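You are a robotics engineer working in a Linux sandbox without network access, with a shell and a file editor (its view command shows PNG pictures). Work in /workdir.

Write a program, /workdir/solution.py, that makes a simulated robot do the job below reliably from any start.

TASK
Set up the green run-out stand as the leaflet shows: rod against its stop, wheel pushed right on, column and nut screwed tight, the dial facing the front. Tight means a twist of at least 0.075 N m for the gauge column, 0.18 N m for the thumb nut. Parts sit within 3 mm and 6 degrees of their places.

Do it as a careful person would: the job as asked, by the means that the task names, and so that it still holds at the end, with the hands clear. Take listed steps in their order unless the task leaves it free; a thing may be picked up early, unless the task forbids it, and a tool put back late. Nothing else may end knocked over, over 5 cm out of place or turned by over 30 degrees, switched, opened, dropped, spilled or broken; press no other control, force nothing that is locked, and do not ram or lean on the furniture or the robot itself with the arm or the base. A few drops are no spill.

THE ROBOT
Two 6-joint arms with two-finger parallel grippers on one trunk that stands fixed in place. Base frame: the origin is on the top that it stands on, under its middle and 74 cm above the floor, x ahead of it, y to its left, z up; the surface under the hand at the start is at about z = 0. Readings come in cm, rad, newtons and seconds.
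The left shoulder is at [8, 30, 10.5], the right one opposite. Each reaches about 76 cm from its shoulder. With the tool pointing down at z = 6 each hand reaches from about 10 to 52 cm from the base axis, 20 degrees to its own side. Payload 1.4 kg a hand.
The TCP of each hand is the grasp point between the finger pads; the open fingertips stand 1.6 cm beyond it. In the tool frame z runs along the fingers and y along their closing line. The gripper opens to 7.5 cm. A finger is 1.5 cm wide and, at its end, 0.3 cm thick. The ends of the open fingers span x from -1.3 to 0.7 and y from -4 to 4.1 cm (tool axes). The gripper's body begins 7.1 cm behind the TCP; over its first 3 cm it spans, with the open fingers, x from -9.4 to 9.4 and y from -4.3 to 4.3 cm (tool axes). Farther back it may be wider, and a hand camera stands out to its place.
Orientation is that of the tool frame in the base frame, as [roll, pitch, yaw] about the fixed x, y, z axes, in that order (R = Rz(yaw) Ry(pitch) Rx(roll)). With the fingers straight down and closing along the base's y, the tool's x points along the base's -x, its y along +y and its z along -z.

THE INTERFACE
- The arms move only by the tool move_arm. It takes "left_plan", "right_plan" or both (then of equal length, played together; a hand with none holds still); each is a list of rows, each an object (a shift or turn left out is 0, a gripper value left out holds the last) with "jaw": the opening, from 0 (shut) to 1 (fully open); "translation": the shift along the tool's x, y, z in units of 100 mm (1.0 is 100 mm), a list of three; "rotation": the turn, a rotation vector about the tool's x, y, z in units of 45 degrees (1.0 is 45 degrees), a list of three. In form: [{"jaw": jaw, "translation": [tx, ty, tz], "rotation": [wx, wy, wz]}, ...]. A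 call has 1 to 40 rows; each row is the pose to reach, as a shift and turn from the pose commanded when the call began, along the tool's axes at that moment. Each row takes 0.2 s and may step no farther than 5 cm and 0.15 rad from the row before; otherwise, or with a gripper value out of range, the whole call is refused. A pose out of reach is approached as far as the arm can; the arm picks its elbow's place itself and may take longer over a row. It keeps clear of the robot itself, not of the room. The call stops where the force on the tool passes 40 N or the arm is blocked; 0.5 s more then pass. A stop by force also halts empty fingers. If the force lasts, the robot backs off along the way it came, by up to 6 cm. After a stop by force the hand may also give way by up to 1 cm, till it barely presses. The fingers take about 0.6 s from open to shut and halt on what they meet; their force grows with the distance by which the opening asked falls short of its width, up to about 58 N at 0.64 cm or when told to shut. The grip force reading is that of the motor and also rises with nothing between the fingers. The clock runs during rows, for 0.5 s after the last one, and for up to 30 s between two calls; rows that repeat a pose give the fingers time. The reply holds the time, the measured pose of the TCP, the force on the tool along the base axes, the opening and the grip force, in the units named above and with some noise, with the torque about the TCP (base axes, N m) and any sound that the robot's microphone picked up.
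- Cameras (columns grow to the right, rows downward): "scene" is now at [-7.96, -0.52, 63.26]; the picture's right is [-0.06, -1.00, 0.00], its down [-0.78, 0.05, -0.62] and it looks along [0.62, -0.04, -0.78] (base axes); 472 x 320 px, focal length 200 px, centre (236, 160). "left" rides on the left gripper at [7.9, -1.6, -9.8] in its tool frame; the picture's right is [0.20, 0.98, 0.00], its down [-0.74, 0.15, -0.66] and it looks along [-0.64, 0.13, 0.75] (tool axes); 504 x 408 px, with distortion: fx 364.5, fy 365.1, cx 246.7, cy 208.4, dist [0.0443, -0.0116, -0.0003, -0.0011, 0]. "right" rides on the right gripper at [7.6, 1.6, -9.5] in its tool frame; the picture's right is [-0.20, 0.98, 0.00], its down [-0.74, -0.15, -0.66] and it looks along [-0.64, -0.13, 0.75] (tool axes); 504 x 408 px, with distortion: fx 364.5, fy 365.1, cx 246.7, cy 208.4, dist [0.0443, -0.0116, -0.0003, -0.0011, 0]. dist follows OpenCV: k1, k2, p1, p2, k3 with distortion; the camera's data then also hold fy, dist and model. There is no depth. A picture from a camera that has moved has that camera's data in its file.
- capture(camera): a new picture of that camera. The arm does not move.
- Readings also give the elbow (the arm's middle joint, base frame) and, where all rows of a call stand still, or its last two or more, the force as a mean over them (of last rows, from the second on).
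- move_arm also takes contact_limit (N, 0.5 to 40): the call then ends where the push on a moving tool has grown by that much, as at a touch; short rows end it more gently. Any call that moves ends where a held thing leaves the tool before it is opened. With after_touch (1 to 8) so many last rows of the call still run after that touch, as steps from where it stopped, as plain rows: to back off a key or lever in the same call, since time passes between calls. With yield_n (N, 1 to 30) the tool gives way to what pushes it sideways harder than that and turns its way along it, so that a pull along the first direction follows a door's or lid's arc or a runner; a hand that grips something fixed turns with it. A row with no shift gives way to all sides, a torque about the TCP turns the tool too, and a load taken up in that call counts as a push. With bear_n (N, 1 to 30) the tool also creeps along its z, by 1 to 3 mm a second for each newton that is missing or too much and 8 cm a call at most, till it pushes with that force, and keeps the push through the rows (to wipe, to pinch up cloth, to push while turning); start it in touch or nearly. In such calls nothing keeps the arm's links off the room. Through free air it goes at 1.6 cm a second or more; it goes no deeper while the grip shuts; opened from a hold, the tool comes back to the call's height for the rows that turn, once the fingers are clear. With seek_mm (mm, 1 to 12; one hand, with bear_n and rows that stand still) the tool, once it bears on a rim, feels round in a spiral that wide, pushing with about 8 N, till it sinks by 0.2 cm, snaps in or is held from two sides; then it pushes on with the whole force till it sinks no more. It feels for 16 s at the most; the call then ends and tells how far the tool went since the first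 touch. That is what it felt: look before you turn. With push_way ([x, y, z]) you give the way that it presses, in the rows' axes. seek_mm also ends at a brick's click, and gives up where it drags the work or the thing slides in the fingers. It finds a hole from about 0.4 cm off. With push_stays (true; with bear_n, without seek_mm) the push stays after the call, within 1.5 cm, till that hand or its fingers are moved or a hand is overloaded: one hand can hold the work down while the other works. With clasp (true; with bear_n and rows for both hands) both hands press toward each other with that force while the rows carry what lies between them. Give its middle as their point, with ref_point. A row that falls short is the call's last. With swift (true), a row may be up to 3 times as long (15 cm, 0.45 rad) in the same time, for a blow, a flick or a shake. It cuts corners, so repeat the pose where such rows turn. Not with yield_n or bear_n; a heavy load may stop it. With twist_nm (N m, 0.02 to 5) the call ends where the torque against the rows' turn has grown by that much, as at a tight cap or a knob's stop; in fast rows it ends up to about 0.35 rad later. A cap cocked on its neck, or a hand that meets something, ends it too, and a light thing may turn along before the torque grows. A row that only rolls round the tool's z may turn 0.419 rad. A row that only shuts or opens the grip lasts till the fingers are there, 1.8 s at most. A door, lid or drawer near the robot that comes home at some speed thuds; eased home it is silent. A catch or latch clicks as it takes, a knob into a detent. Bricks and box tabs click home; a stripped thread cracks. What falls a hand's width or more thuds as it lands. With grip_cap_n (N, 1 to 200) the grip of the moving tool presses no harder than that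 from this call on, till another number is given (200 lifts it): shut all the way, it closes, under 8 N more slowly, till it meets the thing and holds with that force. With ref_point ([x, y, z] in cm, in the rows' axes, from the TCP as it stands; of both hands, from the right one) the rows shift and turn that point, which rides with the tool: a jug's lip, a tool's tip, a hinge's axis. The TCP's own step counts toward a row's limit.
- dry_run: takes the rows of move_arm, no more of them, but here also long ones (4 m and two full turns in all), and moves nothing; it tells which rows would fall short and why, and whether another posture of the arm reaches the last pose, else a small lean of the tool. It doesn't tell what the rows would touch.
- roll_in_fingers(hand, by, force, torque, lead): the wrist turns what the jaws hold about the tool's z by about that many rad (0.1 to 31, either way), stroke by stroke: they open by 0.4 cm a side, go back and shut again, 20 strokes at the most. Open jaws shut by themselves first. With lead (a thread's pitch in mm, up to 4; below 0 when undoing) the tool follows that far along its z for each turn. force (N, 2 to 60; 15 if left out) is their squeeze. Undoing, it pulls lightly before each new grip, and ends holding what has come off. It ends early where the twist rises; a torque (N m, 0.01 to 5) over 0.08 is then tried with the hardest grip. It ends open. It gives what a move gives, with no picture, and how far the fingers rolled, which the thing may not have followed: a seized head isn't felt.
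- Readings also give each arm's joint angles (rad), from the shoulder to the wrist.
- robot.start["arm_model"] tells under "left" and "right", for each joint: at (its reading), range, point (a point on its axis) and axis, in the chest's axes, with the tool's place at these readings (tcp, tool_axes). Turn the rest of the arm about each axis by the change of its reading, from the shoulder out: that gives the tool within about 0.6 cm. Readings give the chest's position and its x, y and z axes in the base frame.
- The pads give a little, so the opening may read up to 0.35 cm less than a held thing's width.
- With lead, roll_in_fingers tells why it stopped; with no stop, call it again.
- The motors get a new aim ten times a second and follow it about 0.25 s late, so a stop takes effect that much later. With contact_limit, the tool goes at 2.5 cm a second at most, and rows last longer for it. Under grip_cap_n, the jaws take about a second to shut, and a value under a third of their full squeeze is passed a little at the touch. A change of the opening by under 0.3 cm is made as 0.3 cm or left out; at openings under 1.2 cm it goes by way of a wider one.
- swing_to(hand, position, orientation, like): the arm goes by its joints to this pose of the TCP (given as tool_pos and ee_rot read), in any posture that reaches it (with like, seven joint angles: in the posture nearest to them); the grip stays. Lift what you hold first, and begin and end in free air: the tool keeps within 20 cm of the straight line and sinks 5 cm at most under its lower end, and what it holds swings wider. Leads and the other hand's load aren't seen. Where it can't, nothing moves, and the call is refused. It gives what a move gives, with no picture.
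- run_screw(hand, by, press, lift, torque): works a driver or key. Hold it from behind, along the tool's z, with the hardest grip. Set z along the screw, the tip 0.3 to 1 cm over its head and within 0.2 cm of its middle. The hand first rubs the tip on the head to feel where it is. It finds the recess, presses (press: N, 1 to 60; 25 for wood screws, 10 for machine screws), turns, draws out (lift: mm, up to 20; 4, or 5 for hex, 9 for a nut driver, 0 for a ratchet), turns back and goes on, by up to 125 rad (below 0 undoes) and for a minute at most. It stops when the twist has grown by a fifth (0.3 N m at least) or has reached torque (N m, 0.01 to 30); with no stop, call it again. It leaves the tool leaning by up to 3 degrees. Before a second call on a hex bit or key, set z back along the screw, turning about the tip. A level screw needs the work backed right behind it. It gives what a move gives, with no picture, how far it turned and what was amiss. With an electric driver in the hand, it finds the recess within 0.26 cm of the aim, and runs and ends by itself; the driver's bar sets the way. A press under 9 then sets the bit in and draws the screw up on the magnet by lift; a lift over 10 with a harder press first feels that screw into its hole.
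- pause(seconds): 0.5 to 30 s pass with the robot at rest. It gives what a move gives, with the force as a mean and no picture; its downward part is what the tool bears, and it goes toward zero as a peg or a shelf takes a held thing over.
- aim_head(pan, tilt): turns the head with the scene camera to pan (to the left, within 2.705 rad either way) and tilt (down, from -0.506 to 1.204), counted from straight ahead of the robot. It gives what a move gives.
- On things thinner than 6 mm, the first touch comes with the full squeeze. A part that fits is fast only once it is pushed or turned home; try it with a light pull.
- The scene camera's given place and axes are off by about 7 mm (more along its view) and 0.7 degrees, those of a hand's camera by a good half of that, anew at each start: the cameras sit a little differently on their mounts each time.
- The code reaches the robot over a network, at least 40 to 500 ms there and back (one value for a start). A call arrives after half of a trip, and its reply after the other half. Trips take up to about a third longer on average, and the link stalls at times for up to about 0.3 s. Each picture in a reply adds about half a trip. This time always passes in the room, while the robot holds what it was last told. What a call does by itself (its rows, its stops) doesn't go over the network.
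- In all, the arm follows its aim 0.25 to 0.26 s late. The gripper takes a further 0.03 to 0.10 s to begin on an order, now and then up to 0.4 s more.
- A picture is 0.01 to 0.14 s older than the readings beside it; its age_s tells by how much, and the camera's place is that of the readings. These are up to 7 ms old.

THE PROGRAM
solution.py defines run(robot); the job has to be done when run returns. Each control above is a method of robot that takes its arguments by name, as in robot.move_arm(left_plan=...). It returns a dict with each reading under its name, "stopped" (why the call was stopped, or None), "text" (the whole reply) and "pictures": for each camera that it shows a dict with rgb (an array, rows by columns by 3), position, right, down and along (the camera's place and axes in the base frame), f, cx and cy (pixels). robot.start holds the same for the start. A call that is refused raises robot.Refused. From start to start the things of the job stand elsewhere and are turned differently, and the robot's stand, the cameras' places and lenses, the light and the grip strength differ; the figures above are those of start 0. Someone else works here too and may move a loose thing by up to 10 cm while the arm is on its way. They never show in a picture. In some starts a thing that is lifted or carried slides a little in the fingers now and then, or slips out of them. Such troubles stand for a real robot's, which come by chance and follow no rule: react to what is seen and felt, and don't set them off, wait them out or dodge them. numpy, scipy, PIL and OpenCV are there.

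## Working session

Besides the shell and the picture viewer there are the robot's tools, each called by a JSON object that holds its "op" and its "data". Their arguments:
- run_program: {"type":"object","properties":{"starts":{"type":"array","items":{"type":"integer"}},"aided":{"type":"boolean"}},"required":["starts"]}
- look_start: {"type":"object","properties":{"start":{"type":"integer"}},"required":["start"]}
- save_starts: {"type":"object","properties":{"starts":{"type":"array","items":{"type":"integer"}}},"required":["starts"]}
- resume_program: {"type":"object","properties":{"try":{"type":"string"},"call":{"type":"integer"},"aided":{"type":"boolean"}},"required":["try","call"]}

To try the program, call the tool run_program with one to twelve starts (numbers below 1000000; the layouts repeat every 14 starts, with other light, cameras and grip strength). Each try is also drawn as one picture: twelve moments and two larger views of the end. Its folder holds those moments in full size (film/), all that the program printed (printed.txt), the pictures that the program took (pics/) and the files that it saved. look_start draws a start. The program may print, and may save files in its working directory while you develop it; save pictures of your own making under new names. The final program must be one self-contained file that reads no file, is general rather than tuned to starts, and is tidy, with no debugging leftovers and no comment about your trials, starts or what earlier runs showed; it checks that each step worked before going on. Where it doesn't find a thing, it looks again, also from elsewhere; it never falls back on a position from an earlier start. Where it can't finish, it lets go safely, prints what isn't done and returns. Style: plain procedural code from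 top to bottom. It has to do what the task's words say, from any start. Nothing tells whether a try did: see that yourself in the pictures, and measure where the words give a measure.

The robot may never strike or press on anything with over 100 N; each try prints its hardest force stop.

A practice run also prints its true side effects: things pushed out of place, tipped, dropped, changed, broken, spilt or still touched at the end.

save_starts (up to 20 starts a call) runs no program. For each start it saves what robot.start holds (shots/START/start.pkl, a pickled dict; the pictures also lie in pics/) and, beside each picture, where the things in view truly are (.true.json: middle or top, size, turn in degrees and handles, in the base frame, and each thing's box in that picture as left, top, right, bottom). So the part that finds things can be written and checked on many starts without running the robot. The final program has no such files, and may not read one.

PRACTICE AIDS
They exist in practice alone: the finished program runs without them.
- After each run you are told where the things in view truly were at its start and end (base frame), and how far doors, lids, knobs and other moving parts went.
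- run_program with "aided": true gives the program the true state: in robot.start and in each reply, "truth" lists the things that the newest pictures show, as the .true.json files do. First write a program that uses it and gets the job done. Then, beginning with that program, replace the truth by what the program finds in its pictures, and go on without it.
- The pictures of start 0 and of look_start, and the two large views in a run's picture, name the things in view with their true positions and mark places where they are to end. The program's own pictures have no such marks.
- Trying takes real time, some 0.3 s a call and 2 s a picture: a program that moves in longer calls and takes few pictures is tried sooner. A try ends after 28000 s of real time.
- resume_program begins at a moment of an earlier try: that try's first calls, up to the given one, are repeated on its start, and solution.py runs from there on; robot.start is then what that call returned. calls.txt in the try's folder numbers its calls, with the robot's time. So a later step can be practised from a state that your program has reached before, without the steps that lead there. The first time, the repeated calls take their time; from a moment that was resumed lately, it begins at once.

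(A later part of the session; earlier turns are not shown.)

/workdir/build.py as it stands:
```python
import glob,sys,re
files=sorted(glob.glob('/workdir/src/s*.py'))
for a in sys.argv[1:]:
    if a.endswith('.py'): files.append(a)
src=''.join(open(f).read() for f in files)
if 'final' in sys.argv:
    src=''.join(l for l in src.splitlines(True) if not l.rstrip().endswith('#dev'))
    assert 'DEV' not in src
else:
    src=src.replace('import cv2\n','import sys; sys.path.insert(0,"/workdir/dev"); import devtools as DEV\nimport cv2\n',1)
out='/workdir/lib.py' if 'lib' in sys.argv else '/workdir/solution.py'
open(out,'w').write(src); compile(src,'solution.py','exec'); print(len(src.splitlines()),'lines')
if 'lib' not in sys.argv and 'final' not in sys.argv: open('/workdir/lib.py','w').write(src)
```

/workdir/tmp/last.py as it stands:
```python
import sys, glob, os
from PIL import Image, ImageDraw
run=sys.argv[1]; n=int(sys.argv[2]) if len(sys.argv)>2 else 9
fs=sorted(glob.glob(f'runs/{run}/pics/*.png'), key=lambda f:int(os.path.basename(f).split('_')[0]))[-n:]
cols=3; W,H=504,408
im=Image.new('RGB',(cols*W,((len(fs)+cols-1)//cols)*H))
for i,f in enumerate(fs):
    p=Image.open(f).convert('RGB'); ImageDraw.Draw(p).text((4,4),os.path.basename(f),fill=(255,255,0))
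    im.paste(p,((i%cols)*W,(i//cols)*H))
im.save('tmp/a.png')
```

```bash
cd /workdir; grep -nE "trouble|plan |found|search|look " runs/064_start131/log.txt | cut -c1-200 | head -70; grep -B12 "held back" runs/064_start131/log.txt | cut -c1-220; python build.py final; cp solution.py tmp/final_v4.py; diff tmp/final_v3.py solution.py; awk 'length>120' solution.py | wc -l
```

```text
152:[101 287s cpu16] found leaflet 0.806 [20.201 -5.359  0.343 -0.001 -0.    -0.04 ]
156:[101 287s cpu19] found cradle 0.476 [ 7.715 37.061  0.008  0.001  0.    -0.438]
160:[101 287s cpu21] found board 0.683 [ 17.2   -34.556  -0.094   0.001  -0.003  -0.238]
164:[101 287s cpu27] found vee 0.841 [-15.287   5.249   0.017  -0.001   0.      1.618]
168:[101 287s cpu32] found second vee 0.768 [-11.481  19.561  -0.027   0.004  -0.005   3.127]
172:[101 287s cpu34] found stop 0.754 [ 15.341 -33.458   0.74    0.004  -0.004   0.129]
173:[101 287s cpu34] found wheel 0.82 [ 3.126 34.81   4.118  1.549 -0.336 -0.341]
174:[101 287s cpu35] found rod 0.314 [15.946 46.464  3.263  1.546 -0.344 -0.342]
178:[101 287s cpu37] found sleeve 0.914 [-12.591 -12.198  -0.061   0.002   0.009  -0.005]
182:[101 287s cpu38] found nut 0.832 [-10.679 -19.393  -0.048  -0.009   0.005  -0.037]
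186:[101 287s cpu43] found dial 0.577 [ -5.786 -43.507   1.033   1.886  -0.524   1.902]
190:[101 287s cpu47] found arm 0.895 [  6.159 -21.525  -0.015   0.001  -0.003   3.037]
196:[101 287s cpu51] found column 0.548 [  3.939 -27.188   1.54    1.64   -0.496  -0.448]
202:[105 322s cpu52] look vee 0.804 [-15.266   5.265  -0.02   -0.005  -0.006   1.62 ] (np.float64(0.039545358543901704), np.float64(0.006602267406484218))
204:[105 322s cpu52] plan vee False [] 1.834 left [-15.479   5.253   2.95    0.077  -3.141   0.   ] False
250:[132 371s cpu55] look vee 0.755 [ 0.017  7.052  2.181  0.002 -0.005 -0.001] (np.float64(0.04732890064819248), np.float64(0.006473697221055482))
256:[136 382s cpu56] look second vee 0.812 [-11.458  19.565   0.056   0.002   0.007   3.13 ] (np.float64(0.08818586362157407), np.float64(0.007998780794620521))
258:[136 382s cpu57] plan second vee False [] 4.846 right [-11.467  18.661   3.101  -1.691   1.711   0.788] False
262:[137 386s cpu57] trouble the right arm finds no free way
267:[141 394s cpu58] look second vee 0.811 [-11.457  19.553   0.024  -0.001   0.006   3.13 ] (np.float64(0.03522621709633918), np.float64(0.001956813406738965))
269:[141 394s cpu58] plan second vee False [] 4.652 left [-11.462  19.247   2.354   2.117  -2.142   0.185] False
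278:[148 409s cpu58] trouble the left hand is held back
286:[155 423s cpu59] look second vee 0.792 [-11.46   19.592  -0.028  -0.002  -0.005   3.128] (np.float64(0.10274782137816962), np.float64(0.00591003405136481))
288:[155 423s cpu61] plan second vee False [] 5.652 left [-11.467  19.292   2.516   1.803  -1.828   0.656] [-13.563  -0.73    0.      0.      0.      1.418]
304:[166 456s cpu67] trouble the left arm finds no free way
337:[182 480s cpu68] look second vee 0.784 [-15.755   0.821  -0.05   -0.006  -0.005   2.205] (np.float64(0.4559306951480253), np.float64(0.025189390489938335))
339:[182 480s cpu68] plan second vee False [] 1.548 left [-15.941   1.053   2.507   1.346   2.662  -0.118] False
389:[212 531s cpu72] look second vee 0.8 [ 0.059 -7.004  2.203 -0.003  0.007  3.14 ] (np.float64(0.07385516566033523), np.float64(0.003846957050450571))
396:[217 543s cpu73] look stop 0.772 [ 15.041 -33.534   1.079  -0.012  -0.      0.227] (np.float64(0.4509254438035549), np.float64(0.015919216414701065))
398:[217 543s cpu75] plan stop False [] 3.048 right [ 14.767 -33.925   5.572  -1.21    2.182   0.44 ] False
455:[254 614s cpu78] look stop 0.848 [ 0.029 13.376  2.29  -0.003 -0.006  1.049] (np.float64(0.2582885789040912), np.float64(0.011382690053077371))
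461:[258 620s cpu80] look rod 0.578 [-5.628 16.554 -0.024  1.57   0.012  0.005] (np.float64(0.6686662163893375), np.float64(3.1310176843564497))
463:[258 620s cpu82] plan rod False [] inf left [0. 0. 0. 0. 0. 0.] False
464:[258 620s cpu82] trouble no hand can get at the rod
469:[262 630s cpu84] look rod 0.58 [-5.832 16.605  0.16   1.57   0.011  0.01 ] (np.float64(0.2549799043217262), np.float64(0.00317490139231813))
471:[262 630s cpu87] plan rod False [] inf left [0. 0. 0. 0. 0. 0.] False
472:[262 630s cpu87] trouble no hand can get at the rod
477:[266 639s cpu88] look rod 0.573 [-5.78  16.382  0.337  1.568 -0.008 -0.006] (np.float64(0.37684906060411216), np.float64(0.022893357140162267))
479:[266 639s cpu91] plan rod False [] inf left [0. 0. 0. 0. 0. 0.] False
480:[266 639s cpu91] trouble no hand can get at the rod
539:[302 746s cpu96] search rod 100 0.537 [15.855 46.558  3.149  1.545 -0.339 -0.34 ]
545:[307 763s cpu97] look rod 0.74 [15.928 46.405  3.157  1.546 -0.343 -0.341] (np.float64(0.14355147307784127), np.float64(0.003932580735770023))
547:[307 763s cpu98] plan rod False [] 2.925 left [10.753 36.423  3.915 -1.501  2.482 -0.792] False
634:[356 842s cpu101] look stop 0.841 [-0.013 13.369  2.314 -0.008 -0.005  1.071] (np.float64(0.05264980546187142), np.float64(0.004243941304970467))
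640:[360 852s cpu102] look rod 0.733 [ 0.132 12.135  5.617  1.199 -1.203  1.207] (np.float64(0.2010701645595238), np.float64(0.009172269285517079))
642:[360 852s cpu104] plan rod False [] 1.013 left [0.09  1.135 5.622 2.084 2.074 0.26 ] False
705:[395 918s cpu108] look stop 0.786 [ 0.001 13.335  2.284 -0.008 -0.     1.038] (np.float64(0.047024252926104286), np.float64(0.005273965842417713))
711:[399 927s cpu109] look rod 0.788 [ 0.055 12.468  5.76   1.324  1.007 -1.016] (np.float64(0.16161808913095835), np.float64(0.0030207802978658416))
[141 394s cpu57] anchor left [-0.015  0.031  0.065 -0.001 -0.001  0.001] [132  77] [144  82]
[141 394s cpu58] look second vee 0.811 [-11.457  19.553   0.024  -0.001   0.006   3.13 ] (np.float64(0.03522621709633918), np.float64(0.001956813406738965))
[141 394s cpu58] in place? second vee 29.009 0.012
[141 394s cpu58] plan second vee False [] 4.652 left [-11.462  19.247   2.354   2.117  -2.142   0.185] False
[142 404s cpu58]  mv l 39 [-11.24  19.79   6.88] lag [-0.21  0.23 -0.09] [ 0.009  0.004 -0.002] F [-0.5  0.1 -0.4] T [ 0.01  0.03 -0.02] w 7.0 0.0 
[143 404s cpu58] anchor left [-0.031  0.056  0.011 -0.    -0.    -0.   ] [12  0] [12  0]
[143 404s cpu58] stand-off second vee 0.73 0.07 0.008 [-11.495  19.502   0.024   0.     -0.      3.123]
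[144 405s cpu58]  mv l 3 [-11.44  19.72   5.18] lag [-0.05 -0.04 -0.04] [ 0.002  0.002 -0.002] F [1.  0.2 0.9] T [-0.01  0.02 -0.02] w 7.0 0.1 
[145 406s cpu58]  mv l 6 [-11.48  19.73   4.83] lag [-0.02 -0.54 -2.45] [ 0.002  0.002 -0.003] F [1.1 0.1 0.5] T [-0.05  0.    0.01] w 7.0 0.1  left hand out of reach, approached as far as the arm can: row 2 (row 2: the 
[146 407s cpu58]  mv l 5 [-11.48  19.73   4.83] lag [-0.02 -0.54 -2.45] [ 0.002  0.002 -0.003] F [-0.9 -0.7  0.3] T [-0.04  0.    0.02] w 7.0 0.0  left hand out of reach, approached as far as the arm can: row 1 (row 1: t
[147 408s cpu58]  mv l 5 [-11.44  19.68   4.72] lag [-0.06 -0.5  -2.34] [ 0.002  0.004 -0.002] F [-0.1  0.3  1.7] T [ 0.    0.03 -0.01] w 7.0 0.1  left hand out of reach, approached as far as the arm can: row 1 (row 1: t
[148 409s cpu58]  mv l 5 [-11.45  19.68   4.72] lag [-0.05 -0.5  -2.34] [ 0.002  0.004 -0.002] F [ 0.4 -0.6  1.2] T [-0.01 -0.05 -0.02] w 7.0 0.0  left hand out of reach, approached as far as the arm can: row 1 (row 1: t
[148 409s cpu58] trouble the left hand is held back
2190 lines
1269c1269
<     """The best match of a thing in some shots, and its likeness."""
---
>     """The best match of a thing in some shots, and its likeness. At first sight, a fair match on its holder will do."""
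1271a1272,1273
>     if name not in WHERE and best[0] > 0.6 * KIND[name]["sure"]:
>         return best
1352c1354,1355
<     pose = WHERE[PART[name]["on"]] @ PART[name]["seat"]
---
>     support = PART[name]["on"]
>     pose = (WHERE[support] if support in WHERE else goal_of(support)[0]) @ PART[name]["seat"]
2120c2123
<     for _ in range(5 if aside else 12):
---
>     for attempt in range(5 if aside else 12):
2138a2142,2143
>                 if attempt % 3 == 2 and not engaged(name):
>                     del WHERE[name]  # something else may have been taken for it
0
```

{"op": "run_program", "data": {"starts": [132,133,134,145]}}

```text
start 132: the program ran to its end; ended at 1668 s after 828 calls; force stops 0; side effects: none; picture: runs/065_start132/film.png
truly, at the start (base frame, cm): test rod middle [41.6, 25.5, 3.2], turned -96.0 degrees; height sleeve middle [38.3, -27.4, 2.5], turned 89.0 degrees; gauge arm middle [48.3, 9.5, 0.7], turned -4.0 degrees; dial gauge middle [46.2, -31.6, 1.0], turned 153.0 degrees; cradle board middle [38.2, 25.8, 1.6], turned -96.0 degrees; gauge board middle [32.1, -39.1, 2.8], turned -89.0 degrees; leaflet middle [62.2, -5.6, 13.3], turned -90.0 degrees
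truly, at the end (base frame, cm): dowelled vee block middle [30.0, 3.5, 4.5], turned -90.0 degrees; dowelled vee block middle [30.0, -10.5, 4.5], turned -90.0 degrees; end stop middle [30.0, 9.9, 4.9], turned 56.0 degrees; test rod middle [30.0, -2.8, 5.9], turned -90.0 degrees; turning wheel middle [29.9, -13.4, 5.8], turned -90.0 degrees; height sleeve middle [37.0, -3.5, 6.9], turned 73.0 degrees; gauge arm middle [36.0, -3.5, 10.1], turned -89.0 degrees; dial gauge middle [30.0, -3.7, 12.0], turned -90.0 degrees; gauge column middle [37.0, -3.5, 7.3], turned -45.0 degrees; thumb nut middle [37.0, -3.5, 11.6], turned 66.0 degrees; cradle board middle [38.2, 25.8, 1.6], turned -96.0 degrees; gauge board middle [32.1, -39.0, 2.8], turned -89.0 degrees
Trying again: the second vee is not where it was.
The stand is set up.

start 133: the program ran to its end; ended at 1708 s after 835 calls; force stops 0; side effects: none; picture: runs/065_start133/film.png
truly, at the start (base frame, cm): end stop middle [36.1, -34.3, 3.7], turned -80.0 degrees; gauge arm middle [41.1, -20.3, 0.7], turned -81.0 degrees; dial gauge middle [37.3, -19.6, 2.4], turned 58.0 degrees; gauge board middle [40.1, -33.7, 2.8], turned -80.0 degrees; cradle board middle [28.8, 31.7, 1.6], turned -78.0 degrees; leaflet middle [62.2, 1.4, 13.3], turned -90.0 degrees
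truly, at the end (base frame, cm): dowelled vee block middle [30.0, -5.5, 4.5], turned 90.0 degrees; dowelled vee block middle [30.0, 8.5, 4.5], turned 90.0 degrees; end stop middle [30.0, 15.0, 4.9], turned -63.0 degrees; test rod middle [30.0, 2.2, 5.9], turned -90.0 degrees; turning wheel middle [29.9, -8.2, 5.8], turned -90.0 degrees; height sleeve middle [37.0, 1.5, 6.9], turned -53.0 degrees; gauge arm middle [36.0, 1.5, 10.1], turned -90.0 degrees; gauge column middle [37.0, 1.5, 7.3], turned -28.0 degrees; thumb nut middle [37.0, 1.5, 11.6], turned 124.0 degrees; cradle board middle [28.8, 31.7, 1.6], turned -78.0 degrees; gauge board middle [40.0, -33.7, 2.8], turned -80.0 degrees
Trying again: the second vee is not where it was.
The stand is set up.

start 134: the program ran to its end; ended at 1724 s after 877 calls; force stops 0; side effects: none; picture: runs/065_start134/film.png
truly, at the start (base frame, cm): test rod middle [46.9, 38.5, 3.2], turned -74.0 degrees; turning wheel middle [41.6, 32.8, 4.2], turned -74.0 degrees; height sleeve middle [43.8, -29.8, 2.5], turned -85.0 degrees; gauge arm middle [37.4, -18.2, 0.7], turned -88.0 degrees; dial gauge middle [45.7, -18.5, 2.1], turned 142.0 degrees; cradle board middle [43.6, 37.5, 1.6], turned -74.0 degrees; gauge board middle [32.4, -34.5, 2.8], turned -96.0 degrees; leaflet middle [60.3, -4.2, 13.3], turned -93.0 degrees
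truly, at the end (base frame, cm): dowelled vee block middle [30.0, 8.5, 4.5], turned 90.0 degrees; dowelled vee block middle [30.0, -5.5, 4.5], turned -90.0 degrees; end stop middle [30.0, 15.0, 4.9], turned -97.0 degrees; test rod middle [30.0, 2.2, 5.9], turned -90.0 degrees; turning wheel middle [29.9, -8.2, 5.9], turned 90.0 degrees; height sleeve middle [37.0, 1.5, 6.9], turned 6.0 degrees; gauge arm middle [36.0, 1.5, 10.1], turned -90.0 degrees; dial gauge middle [30.0, 1.5, 12.0], turned -90.0 degrees; gauge column middle [37.0, 1.5, 7.3], turned -46.0 degrees; thumb nut middle [37.0, 1.5, 11.6], turned -43.0 degrees; cradle board middle [43.6, 37.5, 1.6], turned -74.0 degrees; leaflet middle [60.3, -4.2, 13.3], turned -93.0 degrees
The stand is set up.

start 145: the program ran to its end; ended at 2000 s after 928 calls; force stops 0; side effects: none; picture: runs/065_start145/film.png
truly, at the start (base frame, cm): dowelled vee block middle [14.7, 16.8, 2.3], turned 3.0 degrees; dowelled vee block middle [18.5, 31.1, 2.3], turned -91.0 degrees; end stop middle [45.1, -21.8, 3.6], turned 141.0 degrees; test rod middle [40.9, 47.1, 3.2], turned -115.0 degrees; height sleeve middle [17.4, -0.7, 2.5], turned -92.0 degrees; gauge arm middle [37.2, -10.2, 0.7], turned 84.0 degrees; dial gauge middle [22.5, -30.9, 1.0], turned 59.0 degrees; gauge column middle [31.1, -19.8, 0.9], turned -64.0 degrees; thumb nut middle [19.3, -7.9, 0.8], turned -92.0 degrees; gauge board middle [47.1, -22.9, 2.8], turned -104.0 degrees; cradle board middle [37.7, 48.5, 1.6], turned -115.0 degrees; leaflet middle [60.0, 5.8, 13.3], turned -93.0 degrees
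truly, at the end (base frame, cm): dowelled vee block middle [30.0, 18.5, 4.5], turned -90.0 degrees; dowelled vee block middle [30.0, 4.5, 4.5], turned -90.0 degrees; end stop middle [30.0, 25.0, 4.9], turned -124.0 degrees; test rod middle [30.0, 12.2, 5.9], turned -90.0 degrees; turning wheel middle [30.0, 1.8, 5.8], turned 90.0 degrees; height sleeve middle [37.0, 11.5, 6.9], turned 11.0 degrees; gauge arm middle [36.0, 11.5, 10.1], turned 90.0 degrees; dial gauge middle [30.1, 11.5, 12.0], turned -91.0 degrees; gauge column middle [37.0, 11.5, 7.3], turned -39.0 degrees; thumb nut middle [37.0, 11.5, 11.6], turned -72.0 degrees; gauge board middle [46.9, -22.9, 2.8], turned -103.0 degrees; cradle board middle [37.8, 48.5, 1.6], turned -115.0 degrees; leaflet middle [60.0, 5.8, 13.3], turned -93.0 degrees
Trying again: the left hand is held back.
Trying again: the right arm finds no free way.
Trying again: the arm has slipped out of the fingers.
The stand is set up.
```

```bash
cd /workdir; cmp solution.py tmp/final_v4.py && echo same; cmp solution.py runs/065_start145/solution.py && echo "same as run"; for s in 132 133; do python tmp/last.py 065_start$s 6; cp tmp/a.png tmp/end_$s.png; done; grep -cE "DEV|pickle|open\(" solution.py
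```

```text
same
same as run
0
```

View /workdir/tmp/end_133.png

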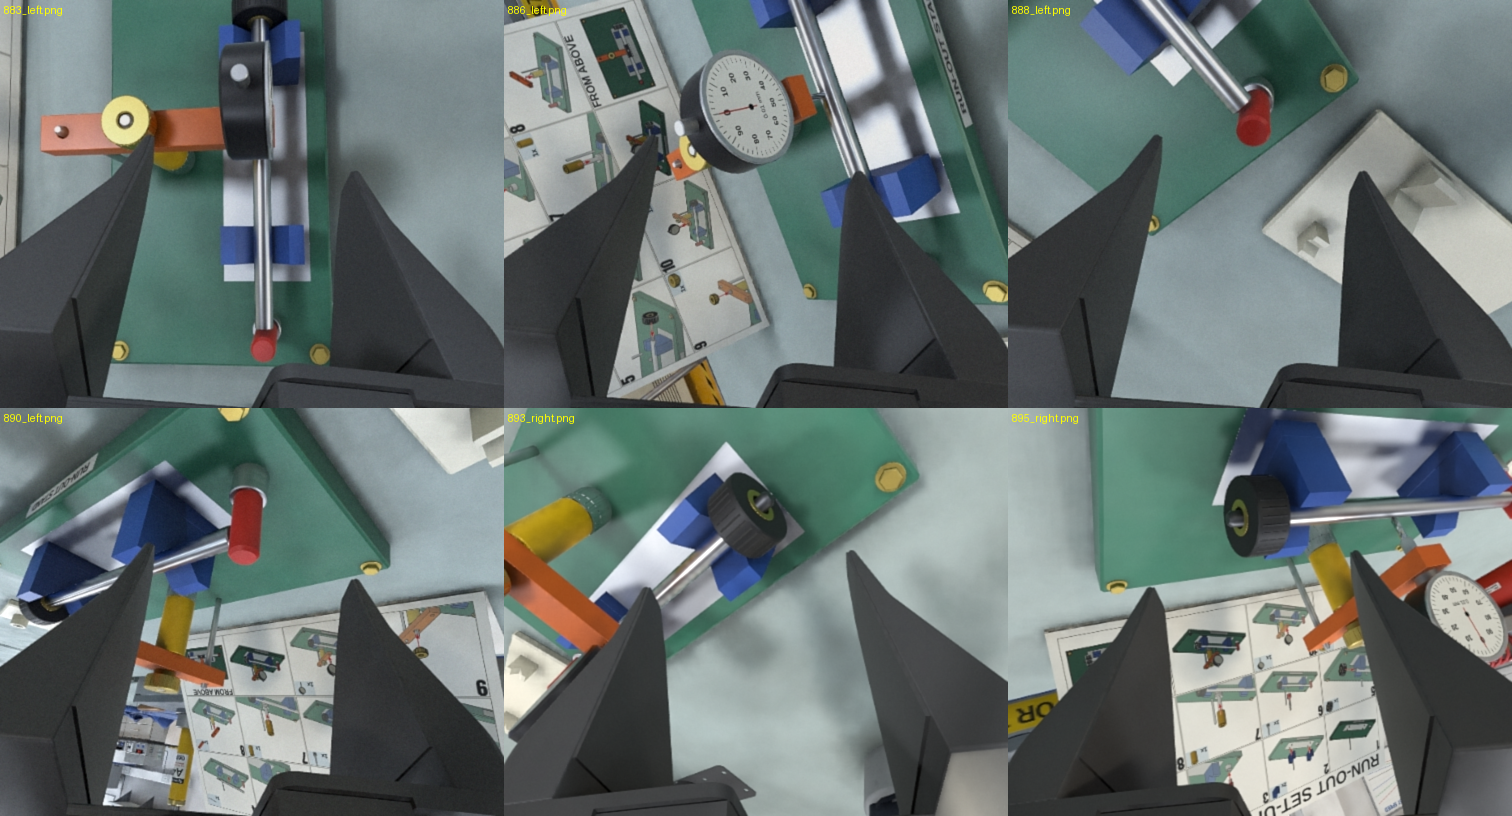

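View /workdir/tmp/end_132.png

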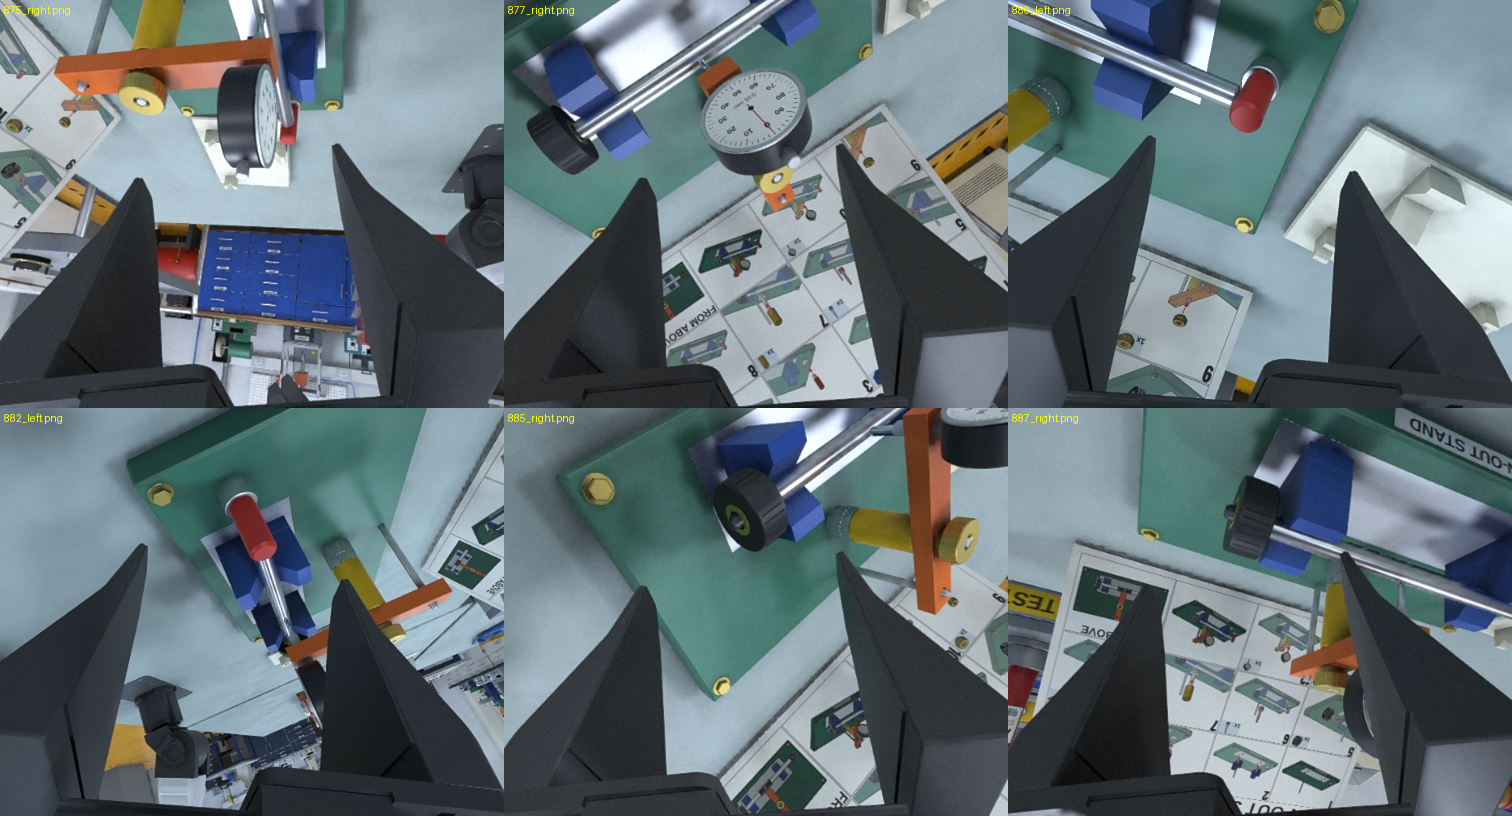

